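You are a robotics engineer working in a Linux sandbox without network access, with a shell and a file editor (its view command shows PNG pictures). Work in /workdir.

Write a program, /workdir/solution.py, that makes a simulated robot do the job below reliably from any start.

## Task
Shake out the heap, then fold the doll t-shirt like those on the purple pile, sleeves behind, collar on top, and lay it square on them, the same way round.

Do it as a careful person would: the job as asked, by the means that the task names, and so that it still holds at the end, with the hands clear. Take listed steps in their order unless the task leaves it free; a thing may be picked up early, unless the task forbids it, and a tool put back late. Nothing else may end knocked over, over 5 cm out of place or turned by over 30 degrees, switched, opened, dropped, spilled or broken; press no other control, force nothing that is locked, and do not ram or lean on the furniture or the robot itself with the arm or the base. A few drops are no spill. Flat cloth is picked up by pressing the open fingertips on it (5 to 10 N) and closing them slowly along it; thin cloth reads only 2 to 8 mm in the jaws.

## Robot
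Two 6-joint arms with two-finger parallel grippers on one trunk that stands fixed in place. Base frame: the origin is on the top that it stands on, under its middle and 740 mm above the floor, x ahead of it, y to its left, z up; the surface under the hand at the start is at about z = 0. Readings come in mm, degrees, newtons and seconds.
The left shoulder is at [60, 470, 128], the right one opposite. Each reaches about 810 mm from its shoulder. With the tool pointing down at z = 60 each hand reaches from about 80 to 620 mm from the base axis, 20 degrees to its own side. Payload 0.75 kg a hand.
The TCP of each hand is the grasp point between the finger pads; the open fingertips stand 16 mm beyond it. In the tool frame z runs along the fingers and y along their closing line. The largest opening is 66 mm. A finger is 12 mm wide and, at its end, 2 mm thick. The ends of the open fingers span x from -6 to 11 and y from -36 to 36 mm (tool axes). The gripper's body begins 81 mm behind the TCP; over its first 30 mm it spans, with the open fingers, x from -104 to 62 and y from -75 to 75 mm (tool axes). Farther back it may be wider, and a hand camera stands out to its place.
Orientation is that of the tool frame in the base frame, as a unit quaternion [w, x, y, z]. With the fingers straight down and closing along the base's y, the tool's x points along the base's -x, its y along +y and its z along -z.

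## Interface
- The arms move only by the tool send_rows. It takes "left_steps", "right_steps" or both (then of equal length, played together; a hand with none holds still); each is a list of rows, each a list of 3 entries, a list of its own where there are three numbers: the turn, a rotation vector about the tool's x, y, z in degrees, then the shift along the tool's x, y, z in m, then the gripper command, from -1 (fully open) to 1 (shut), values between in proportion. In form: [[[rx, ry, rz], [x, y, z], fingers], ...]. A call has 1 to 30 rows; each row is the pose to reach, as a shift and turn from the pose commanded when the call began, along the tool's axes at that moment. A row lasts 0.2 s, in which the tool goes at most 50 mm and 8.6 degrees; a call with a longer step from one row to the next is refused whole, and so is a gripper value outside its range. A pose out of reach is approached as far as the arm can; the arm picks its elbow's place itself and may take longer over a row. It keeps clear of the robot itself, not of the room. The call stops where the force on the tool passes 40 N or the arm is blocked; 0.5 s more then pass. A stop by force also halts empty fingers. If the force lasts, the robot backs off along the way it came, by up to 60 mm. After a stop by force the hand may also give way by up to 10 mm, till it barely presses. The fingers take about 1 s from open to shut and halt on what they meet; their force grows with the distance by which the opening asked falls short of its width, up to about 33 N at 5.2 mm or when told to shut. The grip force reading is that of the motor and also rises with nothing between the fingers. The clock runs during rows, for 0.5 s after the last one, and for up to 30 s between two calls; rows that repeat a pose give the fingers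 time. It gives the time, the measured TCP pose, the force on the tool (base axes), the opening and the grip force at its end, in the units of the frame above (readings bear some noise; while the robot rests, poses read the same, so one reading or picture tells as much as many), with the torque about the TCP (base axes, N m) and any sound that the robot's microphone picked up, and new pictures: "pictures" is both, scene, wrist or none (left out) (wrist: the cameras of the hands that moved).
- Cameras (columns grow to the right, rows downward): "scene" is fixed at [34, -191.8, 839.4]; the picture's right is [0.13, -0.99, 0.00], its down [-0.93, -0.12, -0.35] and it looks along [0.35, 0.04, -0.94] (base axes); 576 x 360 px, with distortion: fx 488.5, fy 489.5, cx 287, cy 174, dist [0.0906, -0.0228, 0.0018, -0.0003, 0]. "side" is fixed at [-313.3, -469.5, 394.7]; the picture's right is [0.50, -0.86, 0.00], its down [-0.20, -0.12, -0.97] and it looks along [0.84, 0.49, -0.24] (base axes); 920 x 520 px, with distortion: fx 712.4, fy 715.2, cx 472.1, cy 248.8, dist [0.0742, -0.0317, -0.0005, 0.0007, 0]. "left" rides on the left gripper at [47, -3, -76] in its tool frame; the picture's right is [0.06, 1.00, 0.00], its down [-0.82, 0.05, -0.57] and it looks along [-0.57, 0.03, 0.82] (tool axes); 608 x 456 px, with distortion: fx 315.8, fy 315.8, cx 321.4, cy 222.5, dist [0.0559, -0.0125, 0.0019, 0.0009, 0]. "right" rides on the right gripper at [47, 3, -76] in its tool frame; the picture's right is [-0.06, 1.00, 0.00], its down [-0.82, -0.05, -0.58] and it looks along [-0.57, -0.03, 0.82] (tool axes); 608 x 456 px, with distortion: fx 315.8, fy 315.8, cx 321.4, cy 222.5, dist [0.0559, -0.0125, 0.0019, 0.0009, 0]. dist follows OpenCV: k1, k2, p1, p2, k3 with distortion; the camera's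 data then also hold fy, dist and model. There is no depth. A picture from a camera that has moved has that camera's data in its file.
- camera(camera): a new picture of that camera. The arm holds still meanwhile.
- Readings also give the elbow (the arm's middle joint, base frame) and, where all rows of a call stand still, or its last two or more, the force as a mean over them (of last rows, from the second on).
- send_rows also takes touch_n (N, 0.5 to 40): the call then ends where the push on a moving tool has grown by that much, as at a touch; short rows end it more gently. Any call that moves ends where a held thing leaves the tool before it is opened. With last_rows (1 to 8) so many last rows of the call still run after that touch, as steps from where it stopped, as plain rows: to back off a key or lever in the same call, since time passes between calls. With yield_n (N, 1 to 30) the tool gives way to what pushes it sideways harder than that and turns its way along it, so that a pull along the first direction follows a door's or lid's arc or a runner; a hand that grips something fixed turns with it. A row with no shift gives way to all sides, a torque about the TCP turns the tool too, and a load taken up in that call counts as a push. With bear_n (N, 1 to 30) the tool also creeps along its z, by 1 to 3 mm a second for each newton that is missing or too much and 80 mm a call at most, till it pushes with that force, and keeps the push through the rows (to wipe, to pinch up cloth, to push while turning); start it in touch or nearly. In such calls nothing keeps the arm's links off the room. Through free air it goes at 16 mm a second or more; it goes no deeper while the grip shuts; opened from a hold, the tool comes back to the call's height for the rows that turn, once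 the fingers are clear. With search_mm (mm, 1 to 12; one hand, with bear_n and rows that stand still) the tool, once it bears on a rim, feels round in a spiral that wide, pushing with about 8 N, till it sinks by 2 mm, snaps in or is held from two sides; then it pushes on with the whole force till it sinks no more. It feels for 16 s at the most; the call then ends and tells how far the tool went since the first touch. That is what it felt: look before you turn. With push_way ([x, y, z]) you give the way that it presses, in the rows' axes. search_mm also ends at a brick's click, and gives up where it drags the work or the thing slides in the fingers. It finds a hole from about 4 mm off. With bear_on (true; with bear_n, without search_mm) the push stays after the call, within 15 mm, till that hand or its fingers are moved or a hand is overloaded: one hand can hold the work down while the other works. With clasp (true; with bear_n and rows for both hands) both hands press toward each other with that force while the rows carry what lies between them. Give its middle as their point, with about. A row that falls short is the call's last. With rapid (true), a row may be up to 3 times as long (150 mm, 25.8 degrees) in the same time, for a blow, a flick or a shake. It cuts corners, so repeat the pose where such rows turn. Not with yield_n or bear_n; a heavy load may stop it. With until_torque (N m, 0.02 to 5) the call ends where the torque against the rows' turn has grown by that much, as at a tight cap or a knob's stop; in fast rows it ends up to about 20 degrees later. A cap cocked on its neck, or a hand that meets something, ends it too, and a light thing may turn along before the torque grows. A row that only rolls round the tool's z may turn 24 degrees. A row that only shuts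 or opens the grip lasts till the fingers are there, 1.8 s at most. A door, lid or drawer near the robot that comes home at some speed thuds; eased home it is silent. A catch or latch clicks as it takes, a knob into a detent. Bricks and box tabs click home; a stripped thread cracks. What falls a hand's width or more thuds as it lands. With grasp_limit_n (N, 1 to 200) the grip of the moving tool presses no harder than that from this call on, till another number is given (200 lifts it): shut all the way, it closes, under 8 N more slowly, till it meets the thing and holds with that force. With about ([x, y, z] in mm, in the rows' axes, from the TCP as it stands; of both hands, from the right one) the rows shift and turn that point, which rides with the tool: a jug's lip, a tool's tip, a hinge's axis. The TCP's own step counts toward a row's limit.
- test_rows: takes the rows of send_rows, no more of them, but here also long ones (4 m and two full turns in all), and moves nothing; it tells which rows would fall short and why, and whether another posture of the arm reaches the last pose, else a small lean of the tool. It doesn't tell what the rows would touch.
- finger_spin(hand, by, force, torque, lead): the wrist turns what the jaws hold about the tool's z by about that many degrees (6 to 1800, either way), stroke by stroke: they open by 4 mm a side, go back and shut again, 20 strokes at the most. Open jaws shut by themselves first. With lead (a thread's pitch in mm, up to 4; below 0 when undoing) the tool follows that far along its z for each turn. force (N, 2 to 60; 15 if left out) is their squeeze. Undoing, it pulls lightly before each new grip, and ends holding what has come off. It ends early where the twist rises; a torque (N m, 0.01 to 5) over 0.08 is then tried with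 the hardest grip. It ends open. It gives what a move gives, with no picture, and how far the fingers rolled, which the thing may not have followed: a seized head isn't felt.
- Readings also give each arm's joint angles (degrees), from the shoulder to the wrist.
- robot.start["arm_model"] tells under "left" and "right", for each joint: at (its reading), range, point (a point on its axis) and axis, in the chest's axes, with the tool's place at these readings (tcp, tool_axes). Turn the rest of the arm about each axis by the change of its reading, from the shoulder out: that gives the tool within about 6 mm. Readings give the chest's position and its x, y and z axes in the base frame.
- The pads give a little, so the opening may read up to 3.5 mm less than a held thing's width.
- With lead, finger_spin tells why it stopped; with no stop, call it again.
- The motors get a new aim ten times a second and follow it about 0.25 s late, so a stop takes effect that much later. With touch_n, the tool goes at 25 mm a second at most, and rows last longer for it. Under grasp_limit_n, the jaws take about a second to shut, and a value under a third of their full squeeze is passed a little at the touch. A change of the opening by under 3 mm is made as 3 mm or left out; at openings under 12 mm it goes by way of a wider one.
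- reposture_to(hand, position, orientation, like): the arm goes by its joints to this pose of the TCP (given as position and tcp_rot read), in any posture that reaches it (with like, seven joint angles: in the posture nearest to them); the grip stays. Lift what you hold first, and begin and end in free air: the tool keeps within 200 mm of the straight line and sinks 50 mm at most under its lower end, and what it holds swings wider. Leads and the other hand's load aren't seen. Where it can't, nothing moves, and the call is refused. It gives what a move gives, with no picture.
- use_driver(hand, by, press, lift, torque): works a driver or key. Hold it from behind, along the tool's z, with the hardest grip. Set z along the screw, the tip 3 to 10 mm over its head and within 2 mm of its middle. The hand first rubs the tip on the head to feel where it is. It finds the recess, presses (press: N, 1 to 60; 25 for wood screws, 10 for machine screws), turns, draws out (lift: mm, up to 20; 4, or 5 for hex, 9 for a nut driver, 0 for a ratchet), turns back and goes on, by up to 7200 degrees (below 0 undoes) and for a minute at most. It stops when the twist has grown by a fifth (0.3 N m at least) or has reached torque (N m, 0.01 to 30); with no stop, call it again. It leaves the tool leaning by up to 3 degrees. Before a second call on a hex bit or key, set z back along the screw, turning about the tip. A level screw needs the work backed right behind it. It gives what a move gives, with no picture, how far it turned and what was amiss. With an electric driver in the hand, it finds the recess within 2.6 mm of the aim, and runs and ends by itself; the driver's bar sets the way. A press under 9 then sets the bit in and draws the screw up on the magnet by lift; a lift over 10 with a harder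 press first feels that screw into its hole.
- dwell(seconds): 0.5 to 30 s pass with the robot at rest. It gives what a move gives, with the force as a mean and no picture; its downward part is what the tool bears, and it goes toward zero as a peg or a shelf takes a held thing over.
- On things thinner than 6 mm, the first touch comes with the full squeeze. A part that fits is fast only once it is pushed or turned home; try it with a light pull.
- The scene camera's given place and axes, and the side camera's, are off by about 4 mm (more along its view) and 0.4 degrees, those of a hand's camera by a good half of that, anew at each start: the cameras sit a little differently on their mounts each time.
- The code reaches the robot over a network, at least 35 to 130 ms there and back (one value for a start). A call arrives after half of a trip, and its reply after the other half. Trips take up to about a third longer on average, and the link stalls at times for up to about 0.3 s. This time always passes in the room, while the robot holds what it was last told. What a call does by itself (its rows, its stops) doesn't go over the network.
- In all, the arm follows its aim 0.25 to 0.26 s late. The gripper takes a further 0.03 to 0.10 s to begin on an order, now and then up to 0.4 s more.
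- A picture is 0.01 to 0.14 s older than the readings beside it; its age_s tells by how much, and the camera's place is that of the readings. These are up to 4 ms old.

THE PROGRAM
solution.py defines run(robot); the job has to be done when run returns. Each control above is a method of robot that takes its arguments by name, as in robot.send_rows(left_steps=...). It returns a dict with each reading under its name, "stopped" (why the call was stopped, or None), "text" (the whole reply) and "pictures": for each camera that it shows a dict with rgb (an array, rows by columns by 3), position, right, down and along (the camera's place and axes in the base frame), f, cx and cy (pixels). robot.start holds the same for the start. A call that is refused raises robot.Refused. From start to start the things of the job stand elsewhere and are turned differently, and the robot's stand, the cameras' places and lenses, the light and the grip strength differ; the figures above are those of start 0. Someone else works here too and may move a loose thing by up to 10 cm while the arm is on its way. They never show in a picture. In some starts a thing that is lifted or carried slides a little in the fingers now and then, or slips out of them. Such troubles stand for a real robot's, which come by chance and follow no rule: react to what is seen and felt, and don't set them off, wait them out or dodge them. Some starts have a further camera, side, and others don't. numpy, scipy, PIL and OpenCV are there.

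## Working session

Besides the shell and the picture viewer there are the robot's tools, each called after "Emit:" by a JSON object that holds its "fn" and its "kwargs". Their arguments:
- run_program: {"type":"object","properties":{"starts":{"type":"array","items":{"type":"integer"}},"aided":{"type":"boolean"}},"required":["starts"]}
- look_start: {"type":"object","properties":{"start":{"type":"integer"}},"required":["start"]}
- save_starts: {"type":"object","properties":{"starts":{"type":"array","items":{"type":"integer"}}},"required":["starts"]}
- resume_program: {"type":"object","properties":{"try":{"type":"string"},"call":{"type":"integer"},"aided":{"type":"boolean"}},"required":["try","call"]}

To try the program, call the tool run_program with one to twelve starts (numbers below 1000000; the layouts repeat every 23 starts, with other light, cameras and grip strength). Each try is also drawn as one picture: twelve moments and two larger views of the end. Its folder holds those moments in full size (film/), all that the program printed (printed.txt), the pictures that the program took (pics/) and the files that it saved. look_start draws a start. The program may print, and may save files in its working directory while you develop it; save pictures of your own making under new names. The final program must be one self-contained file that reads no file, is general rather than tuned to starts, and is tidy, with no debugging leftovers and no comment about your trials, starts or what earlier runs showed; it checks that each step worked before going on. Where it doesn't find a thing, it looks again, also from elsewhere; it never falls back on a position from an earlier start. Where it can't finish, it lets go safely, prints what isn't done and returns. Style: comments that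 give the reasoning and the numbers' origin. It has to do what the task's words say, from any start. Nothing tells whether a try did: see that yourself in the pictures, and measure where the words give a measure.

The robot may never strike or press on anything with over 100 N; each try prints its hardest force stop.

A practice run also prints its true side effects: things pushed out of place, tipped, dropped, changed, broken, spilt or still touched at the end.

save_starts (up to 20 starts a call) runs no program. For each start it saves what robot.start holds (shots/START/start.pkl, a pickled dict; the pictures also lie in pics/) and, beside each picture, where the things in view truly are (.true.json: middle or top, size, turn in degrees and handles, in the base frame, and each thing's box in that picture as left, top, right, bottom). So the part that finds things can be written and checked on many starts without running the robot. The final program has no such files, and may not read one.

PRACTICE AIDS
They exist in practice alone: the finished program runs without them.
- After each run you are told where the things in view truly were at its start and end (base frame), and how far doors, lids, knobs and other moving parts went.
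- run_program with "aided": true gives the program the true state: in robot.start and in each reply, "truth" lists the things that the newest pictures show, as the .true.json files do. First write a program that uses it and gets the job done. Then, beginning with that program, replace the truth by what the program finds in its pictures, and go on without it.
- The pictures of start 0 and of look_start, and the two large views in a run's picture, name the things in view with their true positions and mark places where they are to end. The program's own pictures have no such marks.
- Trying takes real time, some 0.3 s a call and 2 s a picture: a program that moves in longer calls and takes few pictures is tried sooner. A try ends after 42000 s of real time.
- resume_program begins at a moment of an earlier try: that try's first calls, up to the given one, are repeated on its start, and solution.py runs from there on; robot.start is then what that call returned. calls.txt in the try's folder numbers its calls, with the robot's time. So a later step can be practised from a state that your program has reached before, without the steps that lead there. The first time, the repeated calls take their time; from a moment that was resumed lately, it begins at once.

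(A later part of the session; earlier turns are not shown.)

```bash
cd /workdir; sed -n 1,480p dev/main.py
```

```text
"""Shake out a doll t-shirt, fold it like those on the pile and lay it square on them.

The heap is lifted by its sleeves, shaken, laid face up and smoothed. Both sides are tucked under, which leaves a strip
with the sleeves behind. The strip is then lifted at its waist and drawn over the pile, which halves it, collar on top.
Folds in this cloth spring open unless two hands lead them, and the left hand cannot reach the pile's place, so the
pile is pushed to the strip for that step and pushed back afterwards.

Lengths are in mm and angles in degrees, in the base frame, unless a comment says otherwise.
"""
from collections import namedtuple
from contextlib import suppress

import cv2
import numpy as np
from scipy.spatial.transform import Rotation as Rot

#DEBUG


class Halt(Exception):
    """A step did not work."""


# ---------------------------------------------------------------- geometry
UP = np.array([0.0, 0.0, 1.0])
NIL = np.zeros(2)


def unit(deg):
    return np.array([np.cos(np.radians(deg)), np.sin(np.radians(deg))])


def heading(v):
    return float(np.degrees(np.arctan2(v[1], v[0])))


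def wrap(deg):
    return (deg + 180.0) % 360.0 - 180.0


def at(xy, z):
    return np.array([xy[0], xy[1], float(z)])


def leaning(lean):
    """The rotation that tilts what points straight down by so many degrees toward x and y."""
    return cv2.Rodrigues(np.radians([lean[1], -lean[0], 0.0]))[0]


class Frame:
    """A place on the table. For a shirt, ahead is the way from hem to collar; its coordinates are (ahead, left)."""

    def __init__(self, origin, angle):
        self.origin, self.angle = np.array(origin, float), wrap(angle)
        self.ahead, self.left = unit(angle), unit(angle + 90.0)

    def place(self, points):
        return self.origin + np.asarray(points, float) @ np.array([self.ahead, self.left])

    def local(self, points):
        return (np.asarray(points, float) - self.origin) @ np.array([self.ahead, self.left]).T

    def moved(self, ahead, left=0.0):
        return Frame(self.place([ahead, left]), self.angle)

    def toward(self, other, part):
        shift, turn = other.origin - self.origin, wrap(other.angle - self.angle)
        return Frame(self.origin + part * shift, self.angle + part * turn)

    def miss(self, other):
        """How far the other frame is off: ahead, to the left and in angle."""
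        return np.append(self.local(other.origin), wrap(other.angle - self.angle))


class Pose(namedtuple('Pose', 'tip yaw lean width')):
    """A hand's pose: the point between the fingertips, the way that its camera faces (across the closing line), the
    tilt from straight down as a vector toward where the fingers point, and the opening."""

    @property
    def axes(self):
        c, s = unit(self.yaw)
        return leaning(self.lean) @ np.array([[-c, -s, 0.0], [-s, c, 0.0], [0.0, 0.0, -1.0]])

    def but(self, **changes):
        return self._replace(**changes)

    def shifted(self, xy, z=0.0):
        return self.but(tip=self.tip + at(xy, z))

    def raised(self, z):
        return self.shifted(NIL, z)

    def toward(self, other, part):
        return Pose(*(a + part * (b - a) for a, b in zip(self[:3], other[:3])), other.width)


# ---------------------------------------------------------------- the arms and their room
HANDS = ('left', 'right')
# As specified: the fingertips beyond the TCP, the largest opening, the most rows of a call, and the shoulders.
TIP, WIDEST, MOST_ROWS = 16.0, 66.0, 30
PRESS = 7.0  # N on cloth that is to be pinched, amid the 5 to 10 that the task gives
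SHOULDER = {'left': np.array([60.0, 470.0, 128.0]), 'right': np.array([60.0, -470.0, 128.0])}
UPPER_ARM, FOREARM, HAND = 306.0, 300.0, 216.0  # link lengths of the arm model; HAND is wrist to fingertips
# Balls (centre in tool axes from the fingertips, radius) that cover fingers, rail, camera, motor and wrist.
HAND_BALLS = np.array([[0, 0, -20, 18], [0, 20, -60, 25], [0, -20, -60, 25], [0, 48, -108, 30], [0, -48, -108, 30],
                       [0, 0, -115, 42], [52, 0, -92, 18], [-95, 0, -135, 38], [0, 0, -170, 42], [0, 0, -216, 48]])
# The workplace's fixtures: its two walls, the foot of the mast at the origin, the right arm's base plate, and the near
# corner of the leaflet, which stands before the back wall at 61 degrees.
BACK_WALL, SIDE_WALL, MAST_FOOT, BASE_PLATE, LEAFLET = 690.0, -630.0, 55.0, 118.0, (490.0, 122.0)


def radial(hand, xy):
    """The heading from the hand's shoulder to a place."""
    return heading(np.asarray(xy[:2]) - SHOULDER[hand][:2])


def elbow_of(hand, wrist):
    """The elbow stands over the line from shoulder to wrist."""
    d = wrist - SHOULDER[hand]
    r, span = np.hypot(d[0], d[1]), np.linalg.norm(d)
    cosine = (span ** 2 + UPPER_ARM ** 2 - FOREARM ** 2) / (2 * span * UPPER_ARM)
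    rise = np.arctan2(d[2], r) + np.arccos(np.clip(cosine, -1, 1))
    return SHOULDER[hand] + UPPER_ARM * at(d[:2] / r * np.cos(rise), np.sin(rise))


def wrist_angles(hand, pose):
    """The wrist's bend, the tool's roll, and how far the tool dips under the forearm's line."""
    _, closing, along = pose.axes.T
    wrist = pose.tip - HAND * along
    forearm = (wrist - elbow_of(hand, wrist)) / FOREARM
    dip = along @ np.cross(at(unit(radial(hand, wrist) + 90.0), 0.0), forearm)
    hinge = np.cross(forearm, along)
    roll = np.arctan2(np.cross(hinge, closing) @ along, hinge @ closing)
    return np.degrees([np.arccos(np.clip(along @ forearm, -1, 1)), roll, np.arcsin(np.clip(dip, -1, 1))])


def strain(hand, pose):
    """0 where the arm takes the pose with ease, else roughly how many mm it is beyond that."""
    axes = pose.axes
    wrist = pose.tip - HAND * axes[:, 2]
    elbow = elbow_of(hand, wrist)
    bend, _, dip = wrist_angles(hand, pose)
    lowest = (pose.tip[2] + HAND_BALLS[3:, :3] @ axes[2] - HAND_BALLS[3:, 3]).min()
    excess = (np.linalg.norm(wrist - SHOULDER[hand]) - 585.0,  # 20 short of the stretched arm
              150.0 - np.linalg.norm((wrist - SHOULDER[hand])[:2]),  # nearer, the hand meets its own arm
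              4.0 * (bend - 120.0),  # the wrist's stop
              4.0 * (15.0 - dip),  # near a straight wrist the forearm spins round
              -512.0 - elbow[1],  # the elbow stays off the side wall
              240.0 - elbow[2],  # and over the things on the table
              22.0 - lowest)  # the hand's body stays over the cloth
    return sum(max(0.0, e) for e in excess)


def eased(hand, pose):
    """The pose, leant toward or away from the shoulder just enough to be in easy reach."""
    least = strain(hand, pose)
    best, outward = pose, unit(radial(hand, pose.tip))
    for extra in sorted(np.arange(-50.0, 76.0, 1.5), key=abs):
        if least == 0:
            break
        option = pose.but(lean=pose.lean + extra * outward)
        excess = strain(hand, option)
        if excess < least:
            least, best = excess, option
    return best


def balls(hand, pose):
    """Centres and radii of the balls that cover hand and forearm."""
    centres = pose.tip + HAND_BALLS[:, :3] @ pose.axes.T
    forearm = np.linspace(centres[-1], elbow_of(hand, centres[-1]), 5)[1:]
    return np.vstack([centres, forearm]), np.append(HAND_BALLS[:, 3], [38.0] * 4)


def clearance(left, right):
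    """The gap between the two arms in these poses."""
    (a, ra), (b, rb) = balls('left', left), balls('right', right)
    return (np.linalg.norm(a[:, None] - b, axis=-1) - ra[:, None] - rb).min()


def room(hand, pose):
    """The gap from hand and forearm to the fixtures. The mast leans backward above its foot."""
    centres, radii = balls(hand, pose)
    x, y, z = centres.T
    mast = np.hypot(x + 0.25 * np.maximum(z - 100.0, 0.0), y) - MAST_FOOT
    leaflet = np.maximum(0.87 * (LEAFLET[0] - x) + 0.49 * z, LEAFLET[1] - y)
    return (np.min([mast, leaflet, y - SIDE_WALL, BACK_WALL - x], axis=0) - radii).min()


def rows_between(a, b, step, turn):
    """How many rows of at most this step and turn lead from one pose to the other."""
    ra, rb = a.axes, b.axes
    shift = np.linalg.norm(b.tip - a.tip - TIP * (rb[:, 2] - ra[:, 2]))
    return max(1, int(np.ceil(max(shift / step, np.degrees(Rot.from_matrix(ra.T @ rb).magnitude()) / turn))))


class Arms:
    """Moves the hands through poses. Rows count from the commanded pose, so that pose is tracked here."""

    def __init__(self, robot):
        self.robot = robot
        self.reading = dict(robot.start)
        self.pose = {hand: self.measured(hand) for hand in HANDS}
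        self.offset = {hand: NIL for hand in HANDS}  # from a place on the map to where the hand finds it

    def width(self, hand):
        return self.reading[hand + '_grip_width']

    def measured(self, hand):
        w, x, y, z = self.reading[hand + '_tcp_rot']
        axes = Rot.from_quat([x, y, z, w]).as_matrix()
        tip = np.array(self.reading[hand + '_position']) + TIP * axes[:, 2]
        lean = np.degrees(np.arccos(np.clip(-axes[2, 2], -1, 1))) * unit(heading(axes[:, 2]))
        yaw = heading(leaning(lean).T @ axes[:, 1]) - 90.0
        return Pose(tip, radial(hand, tip) + wrap(yaw - radial(hand, tip)), lean, self.width(hand))

    def picture(self, camera):
        reply = self.robot.camera(camera=camera)
        self.reading.update(reply)
        return reply['pictures'][camera]

    def steps(self, hand, poses):
        """The poses as rows of send_rows."""
        base = self.pose[hand].axes
        origin = self.pose[hand].tip - TIP * base[:, 2]
        return [[np.degrees(Rot.from_matrix(base.T @ pose.axes).as_rotvec()).tolist(),
                 (base.T @ (pose.tip - TIP * pose.axes[:, 2] - origin) / 1000.0).tolist(),
                 float(np.clip(1.0 - 2.0 * pose.width / WIDEST, -1, 1))] for pose in poses]

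    def play(self, rows, **options):
        """Send one pose a row for each hand; False where the robot stopped early."""
        audit(self, rows)
        for first in range(0, len(next(iter(rows.values()))), MOST_ROWS):
            batch = {hand: poses[first:first + MOST_ROWS] for hand, poses in rows.items()}
            steps = {hand + '_steps': self.steps(hand, poses) for hand, poses in batch.items()}
            try:
                reply = self.robot.send_rows(**steps, **options)
            except self.robot.Refused as why:  # the hands may have moved all the same, so they are read anew
                reply = dict(self.robot.dwell(seconds=0.5), stopped=f'refused, {why}')
            self.reading.update(reply)
            note(reply)
            cut_short = reply['stopped'] or 'out of reach' in reply['text']
            for hand, poses in batch.items():
                began, self.pose[hand] = self.pose[hand], poses[-1]
                if cut_short:
                    self.pose[hand] = self.measured(hand).but(width=poses[0].width)
                elif 'bear_n' in options:  # the command has crept on till the soft arm yields by about 7 mm
                    way = began.axes @ options['push_way']
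                    self.pose[hand] = poses[-1].but(tip=poses[-1].tip - way * (self.lag(hand)[2] + 7.0) / way[2])
            if cut_short:
                return False
        return True

    def attempt(self, ways, step=45.0, rest=0, **options):
        """Go through each hand's poses, leg by leg together, then rest for so many rows; False where stopped early.

        A row may turn by 8.6 degrees. Legs are cut a little finer than that and the step, as easing lengthens them.
        """
        rows = {hand: [self.pose[hand]] for hand in ways}
        for leg in range(max(len(way) for way in ways.values())):
            start = {hand: rows[hand][-1] for hand in ways}
            goal = {hand: eased(hand, way[min(leg, len(way) - 1)]) for hand, way in ways.items()}
            count = max(max(rows_between(start[hand], goal[hand], 0.95 * step, 7.5),
                            int(abs(goal[hand].yaw - start[hand].yaw) / 7.5)) for hand in ways)
            for part in np.arange(1, count + 1) / count:
                last = {hand: rows[hand][-1] for hand in ways}
                aim = {hand: eased(hand, start[hand].toward(goal[hand], part)) for hand in ways}
                pieces = max(rows_between(last[hand], aim[hand], step, 8.4) for hand in ways)
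                for hand in ways:
                    rows[hand] += [last[hand].toward(aim[hand], (k + 1) / pieces) for k in range(pieces)]
        return self.play({hand: poses[1:] + poses[-1:] * rest for hand, poses in rows.items()}, **options)

    def move(self, ways, **options):
        if not self.attempt(ways, **options):
            raise Halt('a move was stopped: ' + str(self.reading['stopped'] or 'out of reach'))

    def lag(self, hand):
        """From where the fingertips are to where they are told to be."""
        return self.pose[hand].tip - self.measured(hand).tip

    def allowing(self, ways):
        """These ways with the present lag added: the soft joints sag and trail, at full reach by 30 mm."""
        return {hand: [pose.but(tip=pose.tip + np.clip(self.lag(hand), -40, 40)) for pose in way]
                for hand, way in ways.items()}

    def press(self, rows, force):
        """Play rows while the fingertips bear down on what is under them."""
        down = np.mean([self.pose[hand].axes.T @ -UP for hand in rows], axis=0)
        return self.play(rows, bear_n=force, push_way=(down / np.linalg.norm(down)).tolist())

    def pinch(self, hands):
        """Gather the cloth under the pressing fingertips by closing them slowly.

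        The rows shift by 4 mm in all, as rows that stand still would each wait for the fingers. The last 12 mm or so
        close in one go, as smaller openings are reached by way of a wider one.
        """
        def closing(pose):
            return [pose.shifted((4.0 * part - 2.0) * unit(pose.yaw + 90.0)).but(width=(1 - part) * pose.width)
                    for part in [0.0, 0.14, 0.28, 0.42, 0.56, 0.68] + [1.0] * 4]

        if not self.press({hand: closing(self.pose[hand]) for hand in hands}, PRESS):
            # Cloth that gives way in the jaws can pass for a lost load, which stops them half shut.
            self.press({hand: [self.pose[hand].but(width=0.0)] * 5 for hand in hands}, PRESS)


# Out of the scene camera's sight of the working area; ALOFT also bares the right side, where the pile lies.
PARK = {'left': Pose(np.array([300.0, 390.0, 190.0]), -20.0, NIL, 44.0),
        'right': Pose(np.array([380.0, -480.0, 190.0]), 0.0, NIL, 44.0)}
ALOFT = Pose(np.array([450.0, -505.0, 360.0]), 0.0, np.array([45.0, 0.0]), WIDEST)


def park(arms, aloft=False):
    """Rise over the full pile, which is 75 high, then draw aside, the left hand round the leaflet."""
    ways = {hand: [pose.but(tip=at(pose.tip, max(pose.tip[2], 95.0)))] for hand, pose in arms.pose.items()}
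    if arms.pose['left'].tip[0] > LEAFLET[0] - 40.0:
        ways['left'].append(ways['left'][0].but(tip=at(np.array(LEAFLET) - 60.0, 140.0)))
    goals = dict(PARK, right=ALOFT) if aloft else PARK
    arms.move({hand: way + [goals[hand]] for hand, way in ways.items()}, step=48)


# ---------------------------------------------------------------- seeing: pictures become maps of the table
CELL = 2.0  # about one pixel of the scene camera
ORIGIN = np.array([0.0, -660.0])
GRID = np.stack(np.meshgrid(np.arange(370) * CELL, np.arange(500) * CELL, indexing='ij'), -1) + ORIGIN
NOTHING = np.zeros(GRID.shape[:2], bool)


def project(picture, points):
    """The column and row at which the picture shows these points."""
    d = points - picture['position']
    depth = d @ picture['along']
    x, y = d @ picture['right'] / np.maximum(depth, 1), d @ picture['down'] / np.maximum(depth, 1)
    k1, k2, p1, p2, k3 = picture.get('dist', np.zeros(5))
    r2 = np.minimum(x * x + y * y, 2.5)  # farther out the lens's polynomial would fold back into the picture
    gain = 1 + r2 * (k1 + r2 * (k2 + r2 * k3))
    u = picture['cx'] + picture['f'] * (x * gain + 2 * p1 * x * y + p2 * (r2 + 2 * x * x))
    v = picture['cy'] + picture.get('fy', picture['f']) * (y * gain + p1 * (r2 + 2 * y * y) + 2 * p2 * x * y)
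    return np.where(depth > 1, u, -1).astype(np.float32), v.astype(np.float32)


class View:
    """What a picture shows of a level plane at this height. Cells that are neither cloth nor wood are unknown."""
    LAYERS = ('purple', 'orange', 'cloth', 'wood')

    def __init__(self, picture, height, offset=NIL, hidden=NOTHING):
        self.camera, self.height = np.array(picture['position']), height
        u, v = project(picture, np.dstack([GRID + offset, np.full(GRID.shape[:2], height)]))
        rgb = cv2.GaussianBlur(picture['rgb'].astype(np.float32), (0, 0), 0.6)
        self.inside = (u >= 0) & (v >= 0) & (u <= rgb.shape[1] - 1) & (v <= rgb.shape[0] - 1)
        # Ratios of colours do not change with shade. log(blue / green) is about 0.5 on the cloth, 0 on the robot,
        # -0.3 on the wood and below -0.5 on the print; log(red / blue) is 0.5 on the wood and over 0.9 on the print.
        tone = np.log(cv2.remap(rgb, u, v, cv2.INTER_LINEAR) + 4.0)
        blue, red, shown = tone[..., 2] - tone[..., 1], tone[..., 0] - tone[..., 1], self.inside & ~hidden
        self.purple = shown & (blue > 0.14) & (red > 0.08)
        self.orange = shown & (blue < -0.42) & (red - blue > 0.84)
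        self.cloth = self.purple | self.orange | (shown & (red > 0.36))
        self.wood = shown & ~self.cloth & (blue < -0.12) & (tone[..., 1] > np.log(64.0))

    @property
    def known(self):
        return self.cloth | self.wood

    def fill(self, other):
        """Take from the other view what lies outside this one."""
        for layer in self.LAYERS + ('inside',):
            setattr(self, layer, np.where(self.inside, getattr(self, layer), getattr(other, layer)))


def sample(field, points):
    index = np.clip(np.round((points - ORIGIN) / CELL).astype(int), 0, np.array(field.shape) - 1)
    return field[index[..., 0], index[..., 1]]


def depth_map(mask, known=True):
    """Distance to the mask's edge, positive inside. Borders with unknown cells do not count as its edge."""
    inside, outside = (cv2.distanceTransform(cells.astype(np.uint8), cv2.DIST_L2, 5)
                       for cells in (mask | np.logical_not(known), ~mask))
    return CELL * np.clip(np.where(mask, inside, -outside), -100, 100)


def blobs(mask, least):
    """The mask's connected parts of at least this area, largest first, without specks and holes."""
    speck = cv2.getStructuringElement(cv2.MORPH_ELLIPSE, (5, 5))
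    mask = cv2.morphologyEx(mask.astype(np.uint8), cv2.MORPH_OPEN, speck)
    contours = cv2.findContours(mask, cv2.RETR_EXTERNAL, cv2.CHAIN_APPROX_NONE)[0]
    return [cv2.drawContours(np.zeros_like(mask), [contour], -1, 1, -1) > 0
            for contour in sorted(contours, key=cv2.contourArea, reverse=True)
            if cv2.contourArea(contour) * CELL ** 2 >= least]


def cleaned(mask, least):
    """The mask without holes and without parts under this area."""
    return np.any([NOTHING] + blobs(mask, least), axis=0)


def purple_things(view):
    """Patches of cloth, largely purple, of at least an eighth of a folded shirt's area."""
    return [blob for blob in blobs(view.cloth, 3000.0) if (view.purple & blob).sum() > 0.4 * blob.sum()]


def prints(mask):
    """Patches of at least a quarter of the area of a shirt's print."""
    return blobs(mask, 1200.0)


def outline(mask):
    contour = max(cv2.findContours(mask.astype(np.uint8), cv2.RETR_EXTERNAL, cv2.CHAIN_APPROX_NONE)[0], key=len)
    return contour[:, 0, ::-1] * CELL + ORIGIN


def offset_between(view, other, xy, radius, reach):
    """The shift from where one view has the purple round xy to where the other has it, and how well they then agree.

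    Arms and cameras are each off by some mm. A hand's camera shares its hand's error, so it is the one to aim by.
    """
    cells = int(reach / CELL)
    near = np.linalg.norm(GRID - xy[:2], axis=-1) < radius
    seen = (2 * other.purple.astype(np.float32) - 1) * other.known * near
    i, j = np.nonzero(seen)
    if not len(i):
        return NIL, 0.0
    expected = np.clip(depth_map(view.purple, view.known) / 4.0, -1, 1) * view.known
    expected = np.pad(expected, cells).astype(np.float32)
    window = np.s_[i.min():i.max() + 1 + 2 * cells, j.min():j.max() + 1 + 2 * cells]
    seen = seen[i.min():i.max() + 1, j.min():j.max() + 1]
    overlap = cv2.matchTemplate(np.abs(expected[window]), np.abs(seen), cv2.TM_CCORR)
    score = cv2.matchTemplate(expected[window], seen, cv2.TM_CCORR) / np.maximum(overlap, 0.3 * len(i))
    shifts = -CELL * np.stack(np.meshgrid(*[np.arange(-cells, cells + 1)] * 2, indexing='ij'), -1)
    # Along a straight edge all shifts fit alike; the small price on length then picks the shortest.
    best = np.unravel_index(np.argmax(score - 0.09 * (shifts ** 2).sum(-1) / reach ** 2), score.shape)
    return shifts[best], float(score[best])


def overlook(arms, hand, spot):
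    """A picture of the spot by the hand's camera, from 210 up and 24 degrees off the tool's axis, over the fingers."""
    out, distance = radial(hand, spot), np.linalg.norm(spot - SHOULDER[hand][:2])
    stand = np.clip(distance - 100.0, 260.0, 560.0)
    lean = np.degrees(np.arctan2(distance - stand, 210.0)) - 24.0
    tip = at(SHOULDER[hand][:2] + stand * unit(out), 210.0)
    arms.move({hand: [Pose(tip, out, lean * unit(out), WIDEST)]}, step=48)
    return arms.picture(hand)


# ---------------------------------------------------------------- seeing: patterns fitted to the maps
def mirrored(side):
    return [(a, -b) for a, b in reversed(side)]


def edge_points(line):
    """Points and outward normals along a line that runs anticlockwise round the cloth."""
    points, normals = [], []
    for a, b in zip(np.array(line[:-1], float), np.array(line[1:], float)):
        length = np.linalg.norm(b - a)
        count = max(2, int(length / 10))
        points += [a + (b - a) * (k + 0.5) / count for k in range(count)]
        normals += [np.array([b[1] - a[1], a[0] - b[0]]) / length] * count
    return np.array(points), np.array(normals)


def fit_edges(parts, centre, reach, angles):
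    """The frame in which lines best match the edges of their masks, and the mean misfit.

    parts holds (mask, known, line). The first line's middle is sought within reach of centre, coarsely, then finely.
    Probes 4 mm to each side of a line should find the mask's edge at that distance. Under 5 is a good fit.
    """
    patterns = [edge_points(line) for _, _, line in parts]
    anchor = patterns[0][0].mean(0)
    probes = [(np.where(known, depth_map(mask, known), np.nan),
               np.vstack([points - 4 * normals, points + 4 * normals]) - anchor, np.repeat([4.0, -4.0], len(points)))
              for (mask, known, _), (points, normals) in zip(parts, patterns)]

    def misfit(spots, angle):  # a stray edge counts 15 at most and an unknown one 4, as a poor match
        turning = np.array([unit(angle), unit(angle + 90.0)])
        errors = np.hstack([np.abs(sample(depth, spots[:, None] + points @ turning) - wanted)
                            for depth, points, wanted in probes])
        return np.nan_to_num(np.minimum(errors, 15.0), nan=4.0).mean(1)

    def best_of(centre, reach, step, choices):
        spots = centre + np.stack(np.meshgrid(*[np.arange(-reach, reach + 0.1, step)] * 2), -1).reshape(-1, 2)
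        table = np.array([misfit(spots, angle) for angle in choices])
```

```bash
cd /workdir; sed -n 480,930p dev/main.py
```

```text
        table = np.array([misfit(spots, angle) for angle in choices])
        k, n = np.unravel_index(table.argmin(), table.shape)
        return table[k, n], spots[n], choices[k]

    _, spot, angle = best_of(centre, reach, 7.0, angles)
    cost, spot, angle = best_of(spot, 9.0, 1.5, angle + np.arange(-6.0, 6.1, 1.0))
    return Frame(Frame(spot, angle).place(-anchor), angle), float(cost)


def fit_near(parts, guess, reach, swing):
    """As fit_edges, within reach and swing of the frame that is guessed."""
    centre = guess.place(edge_points(parts[0][2])[0].mean(0))
    return fit_edges(parts, centre, reach, guess.angle + np.arange(-swing, swing + 1.0, 6.0))


# The shirt's pattern, measured on it as it lies flat, from the middle between the collar's two points.
LENGTH, HALF_WIDTH = 338.0, 128.0
COLLAR_SIDE = [(-9.0, 18.0), (0.0, 41.0), (-20.0, 74.0)]
COLLAR = mirrored(COLLAR_SIDE) + COLLAR_SIDE
CHEST_SIDE = [(-104.0, 18.0), (-115.0, 38.0), (-140.0, 45.0), (-165.0, 36.0)]  # the upper part of the print
CHEST = mirrored(CHEST_SIDE) + CHEST_SIDE
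# The side creases' distance from the middle at shoulder and hem, for the right side (-1) and the left (1). They lie
# within the pile's 81, as the springy folds unroll a little later on: the right one, which is made first, at the
# shoulder while the other is made, and the left one, which lies outermost, at the hem while the strip is halved.
CREASES = {-1: (73.0, 72.0), 1: (76.0, 67.0)}
HALF_STRIP = 70.0  # half the width that this leaves at the hem
# A folded shirt of the pile and its print, measured from its middle. Each is 20 thick, and its face is rounded.
FOLDED_HALF = np.array([89.0, 81.5])  # half its length and width
FOLDED_SIDE = [(74.0, 15.0), (84.0, 38.0), (72.0, 52.0), (66.0, 72.0), (40.0, 80.0), (-66.0, 73.0), (-86.0, 59.0)]
PRINT_SIDE = [(-25.0, 28.0), (-45.0, 46.0), (-72.0, 46.0), (-86.0, 32.0)]
Look = namedtuple('Look', 'face rim mark')  # the height of the top face's rim, its outline and the print's
PILE = Look(33.0, *(mirrored(side) + side + mirrored(side)[:1] for side in (FOLDED_SIDE, PRINT_SIDE)))
STACK_FACE = 60.0  # with the new shirt on it

# Places for a hand to look at when something is not found. The right hand's three cover its reach between them.
OUTSKIRTS = [(250.0, 200.0), (450.0, 120.0), (620.0, -80.0), (600.0, -380.0), (330.0, -520.0)]
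LOOKOUTS = [(350.0, -440.0), (350.0, -280.0), (520.0, -420.0)]

Sight = namedtuple('Sight', 'view mask')
Shirt = namedtuple('Shirt', 'frame length open_sides misfit')  # sides are 1 for left and -1 for right


def footprint(pile, margin):
    """The cells under the pile, taken as a square, and within the margin round it."""
    return (np.abs(pile.local(GRID)) < 82.0 + margin).all(-1)


def around(mask):
    """The cells that a thing on the table may cover in a view at the pile's height, where it shifts by up to 12 mm."""
    return depth_map(mask) > -12.0


def see_shirt(arms, pile, spots=None):
    """The loose shirt: the largest purple thing beside the pile.

    The nearer hand looks at those of the spots that the scene camera misses. If none are given, they are points on
    the shirt's outline or, if it does not show at all, the outskirts of the area that the hands reach.
    """
    park(arms)
    height, hidden = 5.0, footprint(pile, 20.0)  # the edge of the spread shirt is about that high
    view = View(arms.picture('scene'), height, hidden=hidden)
    truths(arms, 'LOOK')
    if spots is None:
        found = purple_things(view)
        spots = outline(found[0])[::20] if found else np.array(OUTSKIRTS)
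    for spot in spots:
        if sample(depth_map(view.inside), spot) < 10.0:
            hand = 'left' if spot[1] > -60.0 else 'right'
            picture = overlook(arms, hand, spot)
            offset, _ = offset_between(view, View(picture, height, hidden=hidden), spot, 230.0, 32.0)
            log(' fill', spot, offset, _)
            view.fill(View(picture, height, offset, hidden))
            park(arms)
    found = purple_things(view)
    if not found:
        raise Halt('the shirt is not to be seen')
    return Sight(view, found[0])


def see_lying(arms, pile, guess):
    """Find collar and hem of the shirt that lies near the guess, and which of its sleeves still stick out."""
    spots = guess.place([(0.0, 0.0), (-15.0, 65.0), (-15.0, -65.0), (-LENGTH, 100.0), (-LENGTH, -100.0)])
    sight = see_shirt(arms, pile, spots)
    for reach in (42.0, 140.0):  # the wider search is for a shirt that someone has moved
        collar, collar_misfit = fit_near([(sight.mask, sight.view.known, COLLAR)], guess, reach, 18.0)
        if collar_misfit < 4.5:
            break
    edge = Frame(collar.origin, guess.angle).local(outline(sight.mask))
    length = -edge[np.abs(edge[:, 1]) < 8.0, 0].min(initial=0.0)
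    upper = edge[edge[:, 0] > -170.0, 1]  # the sleeves end 146 from the collar
    open_sides = [side for side in (-1, 1) if (side * upper).max(initial=0.0) > HALF_WIDTH]
    left, right = (side * (HALF_WIDTH if side in open_sides else HALF_STRIP) for side in (1, -1))
    skirt = [(70.0, left), (0.0, left), (0.0, right), (70.0, right)]
    hem = Frame(collar.origin, guess.angle).moved(-length)
    hem, hem_misfit = fit_near([(sight.mask, sight.view.known, skirt)], hem, 56.0, 18.0)
    axis = collar.origin - hem.origin
    log('lying', collar.origin, collar.angle, collar_misfit, '|', hem.origin, hem.angle, hem_misfit, '|', heading(axis), np.linalg.norm(axis))
    frame = Frame(collar.origin, heading(axis))
    return sight, Shirt(frame, float(np.linalg.norm(axis)), open_sides, max(collar_misfit, hem_misfit))


def top_face(view, mask):
    """The mask without the side that the camera sees under the face, which takes up two thirds of the height."""
    side = (view.camera[:2] - GRID) * 0.67 * view.height / view.camera[2]
    return mask & sample(mask | ~view.known, GRID + side)


def fit_pile(view, look):
    """Fits of the look round each print in the view, as (frame, misfit)."""
    for mark in prints(view.orange):
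        near = view.cloth & (np.linalg.norm(GRID - GRID[mark].mean(0), axis=-1) < 190.0)  # the far corners are at 160
        if (view.purple & near).sum() > mark.sum():
            known = view.wood | near
            yield fit_edges([(top_face(view, near), known, look.rim), (mark, known, look.mark)],
                            GRID[near].mean(0), 63.0, np.arange(0.0, 360.0, 6.0))


def pile_views(arms, height, guess, hidden):
    """One view after another: the scene camera's, then the right hand's of the guess and of the lookouts."""
    park(arms, aloft=True)
    yield View(arms.picture('scene'), height, hidden=hidden)
    for spot in ([guess.origin] if guess else []) + LOOKOUTS:
        yield View(overlook(arms, 'right', np.array(spot)), height, hidden=hidden)


def see_pile(arms, look, guess=None, hidden=NOTHING):
    """The pile's frame, from the first view that shows two thirds of it and fits its look."""
    for view in pile_views(arms, look.face, guess, hidden):
        pile, misfit = min(fit_pile(view, look), key=lambda fit: fit[1], default=(None, np.inf))
        log('PILE', *(() if pile is None else (pile.origin, pile.angle, misfit, view.known[footprint(pile, 0.0)].mean())))
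        truths(arms, ' rel', pile)
        if misfit < 7.0 and view.known[footprint(pile, 0.0)].mean() > 0.65:
            return pile
    raise Halt('the pile is not to be seen')


def fold_end(view, pile):
    """How far ahead of the pile's middle the cloth begins: normally at the folds' end, far behind it."""
    cloth = pile.local(GRID[top_face(view, cleaned(view.cloth, 300.0))])
    return cloth[np.abs(cloth[:, 1]) < 45.0, 0].min(initial=0.0)


def see_top(arms, pile):
    """The pile with the new shirt on it: its frame, the look by which it is followed from now on, and the top collar.

    The collar is None where it does not show as it should.
    """
    for view in pile_views(arms, STACK_FACE, pile, ~footprint(pile, 90.0)):
        things, marks = purple_things(view), prints(view.orange)
        if things and marks:
            break
    else:
        raise Halt('the folded shirt is not to be seen')
    pile = pile.moved(np.clip(fold_end(view, pile) + 95.0, -60.0, 15.0))  # the round folds show 95 behind the middle
    lines = []
    for mask in (top_face(view, things[0]), marks[0]):
        corners = cv2.approxPolyDP(pile.local(outline(mask)).astype(np.float32), 3.0, True)[:, 0]
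        corners = corners[::1 if cv2.contourArea(corners, oriented=True) > 0 else -1]
        lines.append(np.vstack([corners, corners[:1]]))
    # The print tells the top collar from the pile's, whose points may show up to 10 mm beyond it.
    for beyond in (0.0, 10.0):
        parts = [(things[0], view.known, COLLAR), (marks[0], view.known, np.array(CHEST) - [beyond, 0.0])]
        collar, misfit = fit_near(parts, pile.moved(90.0), 42.0, 18.0)
        if misfit < 4.0:
            break
    log('TOP', pile.miss(collar), misfit, lines[0].min(0), lines[0].max(0), 'in', pile.origin, pile.angle)
    truths(arms, 'LAID')
    snap(arms)
    return pile, Look(STACK_FACE, *lines), collar if misfit < 5.0 else None


# ---------------------------------------------------------------- pinching, carrying and letting go
Grasp = namedtuple('Grasp', 'pose spot cost')
# The jaws read 0 when empty, 1.4 on a fold of one ply, and 3 to 8 on one of front and back, with or without a flap.
EMPTY, TWO_PLIES, NOT_SHUT = 0.5, 2.2, 16.0


def grasp_options(hand, mask, spot, closings, facing, width, tilts=range(-35, 51, 5)):
    """Pinches near the spot, best first: along one of the closing directions, with the camera within 90 degrees of
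    facing, and with the fingers' whole way on the cloth, even if they land 5 mm off. Costs are in mm from the spot."""
    depth = depth_map(mask)
    centres = spot + np.stack(np.meshgrid(*[np.arange(-40.0, 41.0, 2.0)] * 2), -1).reshape(-1, 2)
    options = []
    for closing in closings:
        line = np.linspace(-width / 2, width / 2, 12)[:, None] * unit(closing)
        cost = np.linalg.norm(centres - spot, axis=1)
        for side in (-11.0, 0.0, 11.0):  # half a finger's width and those 5 mm
            under = sample(depth, centres[:, None] + line + side * unit(closing + 90.0))
            cost += 2.0 * np.maximum(0.0, (under <= 0).mean(1) * width - 4.0)
            if len(closings) > 1:  # where there is a choice, stay along the edge, off the heap's other layers
                cost += 0.15 * under.max(1)
        centre = centres[cost.argmin()]
        twist = wrap(facing + (closing - facing) % 180.0 - 90.0 - radial(hand, centre))
        yaw = radial(hand, centre) + twist
        for tilt in tilts:  # tilted about the closing line, so that both fingertips touch
            pose = Pose(at(centre, 0.0), yaw, tilt * unit(yaw), width)
            excess = strain(hand, pose.raised(3.0))  # 30 is eased by a lean of 8 degrees, which a pinch just bears
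            within_stops = abs(twist) < 148 and abs(wrist_angles(hand, pose)[1]) < 155  # of the wrist's roll
            if within_stops and room(hand, pose) > 10 and excess < 30:
                awkward = 0.03 * abs(twist) + 0.004 * (tilt - 5.0) ** 2 + excess
                options.append(Grasp(pose, spot, cost.min() + awkward))
    return sorted(options, key=lambda grasp: grasp.cost)


def choose(options, gap=40.0):
    """The best pair of grasps that leaves this gap between the arms."""
    pairs = sorted(((a, b) for a in options['left'] for b in options['right']), key=lambda p: p[0].cost + p[1].cost)
    for left, right in pairs[:3000]:
        if clearance(left.pose, right.pose) > gap:
            return {'left': left, 'right': right}
    raise Halt('the two hands cannot both reach the shirt')


def set_down(arms, aims):
    """Bring the open fingertips onto the cloth at their aims, allowing for the lag, and let the press build up."""
    arms.move({hand: [aim.raised(18.0)] for hand, aim in aims.items()})
    arms.move({hand: [aim.shifted(np.clip(arms.lag(hand), -12, 12), 10.0)] for hand, aim in aims.items()})
    for hand in aims:  # one at a time, as a call has one way to press for both
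        arms.press({hand: [arms.pose[hand]] * 9}, PRESS)


def step_over(arms, aims):
    """Open the fingers while they still press, which spreads out what they gathered, and set them down at new aims."""
    opened = {hand: arms.pose[hand].but(width=aim.width) for hand, aim in aims.items()}
    back = {hand: -0.3 * aim.lean for hand, aim in aims.items()}  # leaning hands rise away from each other
    arms.move({hand: [opened[hand], opened[hand].shifted(back[hand], 30.0), aim.shifted(back[hand], 26.0)]
               for hand, aim in aims.items()})
    set_down(arms, aims)


def touch(arms, sight, grasps, height=0.0):
    """Set both hands down for their grasps, aiming by their own cameras. Returns the aims."""
    log(' grasp', [(hand, g.pose.tip[:2], round(g.pose.yaw), g.pose.lean) for hand, g in grasps.items()])
    arms.move({hand: [grasp.pose.raised(95.0), grasp.pose.raised(35.0 + height)] for hand, grasp in grasps.items()})
    aims = {}
    for hand, (pose, _, _) in grasps.items():
        if pose.lean @ unit(pose.yaw) < 27.0:  # tilted more, the camera looks too flat, and the last offset serves
            close_up = View(arms.picture(hand), sight.view.height)
            offset, match = offset_between(sight.view, close_up, pose.tip, 60.0, 24.0)
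            log(' offset', hand, offset, match * 100)
            if match < 0.6:  # that is, the views differ in over a fifth of their cells
                raise Halt('the shirt is no longer where it was seen')
            arms.offset[hand] = offset
        # Under the press the soft arm slides outward and along its lean.
        aims[hand] = pose.shifted(arms.offset[hand] - 2.0 * unit(radial(hand, pose.tip)) - 0.1 * pose.lean, height)
    set_down(arms, aims)
    return aims


def gather(arms, aims, nudges):
    """Pinch, and again, wider and nudged, where a hand holds too little.

    Returns where on the map the held cloth lay, with the height that the hand read there. That is taken before the
    pinch, as a hand that slides while it closes takes the cloth along.
    """
    grips = {}
    for enough, last in ((TWO_PLIES, False), (TWO_PLIES, False), (EMPTY, True)):
        grips.update({hand: arms.measured(hand).tip - at(arms.offset[hand], 0.0) for hand in aims})
        arms.pinch(aims)
        rep(arms, 'pinch', aims)
        aims = {hand: aim.shifted(nudges[hand]).but(width=aim.width + 6.0)
                for hand, aim in aims.items() if not enough <= arms.width(hand) < NOT_SHUT}
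        if not aims:
            return grips
        if not last:
            step_over(arms, aims)
    raise Halt('the fingers closed empty')


def take(arms, sight, options):
    """Pinch front and back of the shirt with both hands. A second try goes toward the edge, where the two join."""
    grasps, nudges = choose(options), {}
    for hand, (pose, spot, _) in grasps.items():
        closing = unit(pose.yaw + 90.0)
        nudges[hand] = np.clip((spot - pose.tip[:2]) @ closing, -5.0, 5.0) * closing
    return gather(arms, touch(arms, sight, grasps), nudges)


def carry(arms, ways, **options):
    """Move, and check that the hands still hold the cloth."""
    arms.move(ways, **options)
    if min(arms.width(hand) for hand in ways) < EMPTY:
        raise Halt('the shirt slipped from the fingers')


def together(*stations):
    """The hands' ways through stations that each hold a pose for both."""
    return {hand: [station[hand] for station in stations] for hand in HANDS}


def let_go(arms, aways):
    """Open just enough to free the fold, and leave by the given way, so that the fingers do not lift it again."""
    opened = {hand: arms.pose[hand].but(width=28.0) for hand in aways}
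    arms.move({hand: [opened[hand], opened[hand].shifted(5.0 * away, 2.0), opened[hand].shifted(17.0 * away, 45.0)]
               for hand, away in aways.items()}, step=16)


def slip_off(arms, back):
    """Leave a fold that the leaning fingers lie under: open about the lower finger and draw out sideways."""
    ways = {}
    for hand, pose in arms.pose.items():
        upper = pose.axes[:, 1] * np.sign(pose.axes[2, 1])
        opened = pose.but(tip=pose.tip + 12.0 * abs(upper[2]) * upper, width=30.0)
        ways[hand] = [opened, opened.shifted(24.0 * back, 14.0), opened.shifted(26.0 * back, 50.0)]
    arms.move(ways, step=12)


def release(arms):
    """After a failed step: lower whatever is still held to the pile's height, let go and draw the hands clear."""
    holding = {hand: pose for hand, pose in arms.pose.items() if pose.width == 0 and arms.width(hand) >= EMPTY}
    if holding:
        lowered = {hand: [pose.but(tip=at(pose.tip, min(pose.tip[2], STACK_FACE)))] for hand, pose in holding.items()}
        arms.attempt(lowered, step=30)
    arms.attempt({hand: [pose.but(width=max(pose.width, 30.0))] for hand, pose in arms.pose.items()}, rest=2)
    with suppress(Halt):
        park(arms)


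def press_and_slide(arms, rows, force=5.0):
    """Slide cloth under the open fingertips. The poses lie a row apart, 10 mm over the touch."""
    arms.move({hand: [poses[0].raised(75.0), poses[0]] for hand, poses in rows.items()})
    # Four rows on the spot let the press build up, and one at the end lets the arm catch up.
    rows = {hand: [eased(hand, pose) for pose in poses[:1] * 4 + poses + poses[-1:]] for hand, poses in rows.items()}
    if not arms.press(rows, force):
        raise Halt('a hand was stopped on the cloth')
    rep(arms, 'slid', rows)


# ---------------------------------------------------------------- shaking out and smoothing
# Where the shirt is spread: lying across in front of the robot, so that the left hand has both shoulders in reach and
# the right hand both corners of the hem.
SPREAD = Frame((345.0, 98.0), 75.0)
SPAN = 172.0  # half the distance between the pinches on the cuffs that leaves the shirt just taut


def abreast(centre, z, half, turn=0.0, leans=(24.0, 24.0)):
    """Both hands shut, facing each other on a line that is turned so far from the base's y."""
    out = unit(90.0 + turn)
    return {hand: Pose(at(np.array(centre) + side * half * out, z), turn - side * 90.0, -side * inward * out, 0.0)
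            for hand, side, inward in zip(HANDS, (1, -1), leans)}


def shake_out(arms, sight, again):
    """Take the shirt by its cuffs; lift, shake and lay it down. The sleeves are the heap's two farthest ends, and once
    it has been laid down by them, they are what reaches farthest to its sides."""
    edge = outline(sight.mask)
    chords = edge[:, None] - edge
    spans = np.abs(chords @ SPREAD.left) if again else np.linalg.norm(chords, axis=-1)
    ends = sorted(edge[list(np.unravel_index(spans.argmax(), spans.shape))], key=lambda p: -p[1])
    # The fingers close along the cuffs, roughly across the line between the ends; along it they catch the body too.
    closings = heading(ends[0] - ends[1]) + np.arange(90.0, 151.0, 10.0)
    take(arms, sight, {hand: grasp_options(hand, sight.mask, end, closings, radial(hand, end), 42.0)
                       for hand, end in zip(HANDS, ends)})
    # One hand rises first, which draws its sleeve out of the heap without winding the body round the other.
    # At a height of 380 the shirt hangs free.
    rises = {'right': (70.0, [(360, 250, 125), (330, 380, 125), (320, 380, SPAN)]),
             'left': (22.0, [(330, 25, 70), (330, 115, 75), (320, 380, SPAN)])}
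    carry(arms, {hand: [arms.pose[hand].raised(first)] + [abreast((x, -45), z, half)[hand] for x, z, half in then]
                 for hand, (first, then) in rises.items()})
    # Two quick strokes of 100 mm shake it. Rapid rows cut corners, so each turning point is given twice.
    high = {hand: eased(hand, pose.raised(40.0)) for hand, pose in arms.pose.items()}
    strokes = (-100.0, -100.0, 0.0, 0.0) * 2 + (-40.0,)
    carry(arms, together(high))
    carry(arms, {hand: [pose.raised(z) for z in strokes] for hand, pose in high.items()}, step=140, rapid=True, rest=2)
    rep(arms, 'shaken')
    # The hem touches down first and trails. The hands overshoot and come back, so that the yoke, which hangs over the
    # line between the cuffs, lands flat; the slack that this leaves is a pleat across the chest.
    way = [abreast((310, -70), 340, SPAN, part * SPREAD.angle, (12.0, 12.0)) for part in (0.33, 0.67)]
    way += [abreast(SPREAD.place([ahead, 0]), z, half, SPREAD.angle, (-4.0, 0.0))
            for ahead, z, half in ((-205, 300, SPAN), (-197, 230, SPAN), (8, 100, SPAN), (-95, 12, SPAN + 4))]
    carry(arms, together(*way))
    rep(arms, 'laid')
    let_go(arms, {'left': SPREAD.left, 'right': -SPREAD.left})


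def smooth(arms, shirt):
    """One hand holds the collar down while the other wipes the hem away by the missing length and 24 mm for slip.

    Both press some 30 mm within the cloth, and their bodies lean apart, out of each other's way.
    """
    frame = shirt.frame
    holder = Pose(at(frame.place([-28.0, 0.0]), 10.0), frame.angle - 180.0, -31.0 * frame.ahead, 62.0)
    wiper = Pose(at(frame.place([32.0 - shirt.length, 0.0]), 10.0), frame.angle, 31.0 * frame.ahead, 62.0)
    wipe = [wiper.shifted(-pull * frame.ahead) for pull in np.arange(0.0, LENGTH - shirt.length + 30.0, 12.0)]
    press_and_slide(arms, {'left': [holder] * len(wipe), 'right': wipe})


# ---------------------------------------------------------------- folding the sides behind
def tuck(arms, sight, shirt):
    """Fold an open side under, by two pinches on the crease, closed across it.

    The pinches rise inward to the top, where side and sleeve hang free, then sink outward, so that this flap trails
    and comes to lie underneath. They end just beyond where they began, which draws the body flat.
    """
    frame, side = shirt.frame, shirt.open_sides[0]
    out = side * frame.left
    # The sleeves reach 128 beyond the creases. The second lift stays that low, so that the first fold stays down.
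    top = 140.0 if len(shirt.open_sides) == 2 else 125.0
    # The pinches lie some 20 mm within the shoulder seam and the hem.
    spots = frame.place(np.column_stack([(-42.0, 18.0 - shirt.length), side * np.array(CREASES[side])]))
    grips = take(arms, sight, {hand: grasp_options(hand, sight.mask, spot, [frame.angle + 90.0], facing, 40.0)
                               for hand, spot, facing in zip(HANDS, spots, (frame.angle - 180.0, frame.angle))})
    log(' from', frame.local(grips['left'][:2]), frame.local(grips['right'][:2]))
    held = dict(arms.pose)
    # The hands draw 10 mm apart to keep the crease taut, and by what the shirt lacks of its length.
    taut = {hand: grips[hand][:2] + arms.offset[hand] + apart * frame.ahead
            for hand, apart in zip(HANDS, (5.0, -5.0 - max(0.0, LENGTH - shirt.length)))}

    def way(*stations):  # each tells how far out, how high, and how far the hands have rolled over with the fold
        return {hand: [pose.but(tip=at(taut[hand] + outward * out, z), lean=pose.lean - roll * out)
                       for outward, z, roll in stations] for hand, pose in held.items()}

    carry(arms, way((-30, 40, 0), (-0.9 * top, 0.85 * top, 10), (-top - 10, top, 25)), step=25)
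    carry(arms, way((-0.8 * top, 0.85 * top, 30), (-40, 58, 40), (-8, 26, 45), (8, 17, 45)), step=20)
    rep(arms, 'tucked')
    slip_off(arms, out)


# Where the strip lies for the last fold: along the robot's front, with room for the pile behind its hem, and with both
# hands in reach of its waist all the way over the pile.
RUNWAY = Frame((656.0, 12.0), 27.0)


def turn_strip(arms, shirt):
    """Slide the strip to the runway with a hand on each end; lifted, its folds would open."""
    frames = {part: shirt.frame.toward(RUNWAY, part) for part in np.linspace(0.0, 1.0, 22)}

    def way(ahead, apart, z, turn):
        return [Pose(at(frame.place([ahead + part * apart, 0.0]), z), frame.angle + turn, NIL, 30.0)
                for part, frame in frames.items()]

    # The hands press 60 mm from the ends, where the flaps lie under them, and draw 14 mm apart to keep it straight.
    press_and_slide(arms, {'left': way(-62.0, 7.0, 18.0, -90.0), 'right': way(-280.0, -7.0, 12.0, 90.0)})


def make_strip(arms, pile):
    """Look at the shirt and do what it needs next, till it lies on the runway with both sides folded behind."""
    guess, shakes, trouble = None, 0, 'it does not stay as it is laid'
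    for _ in range(14):  # six rounds if all goes well
        try:
            if guess is None:
                if shakes == 3:
                    break
                shake_out(arms, see_shirt(arms, pile), shakes > 0)
                guess, shakes = SPREAD, shakes + 1
            sight, shirt = see_lying(arms, pile, guess)
            guess = shirt.frame
            if shirt.misfit > 7.0:
                guess, trouble = None, 'it does not lie flat'
            elif len(shirt.open_sides) == 2 and shirt.length < LENGTH - 16.0:  # more than ripples take up
                smooth(arms, shirt)
```

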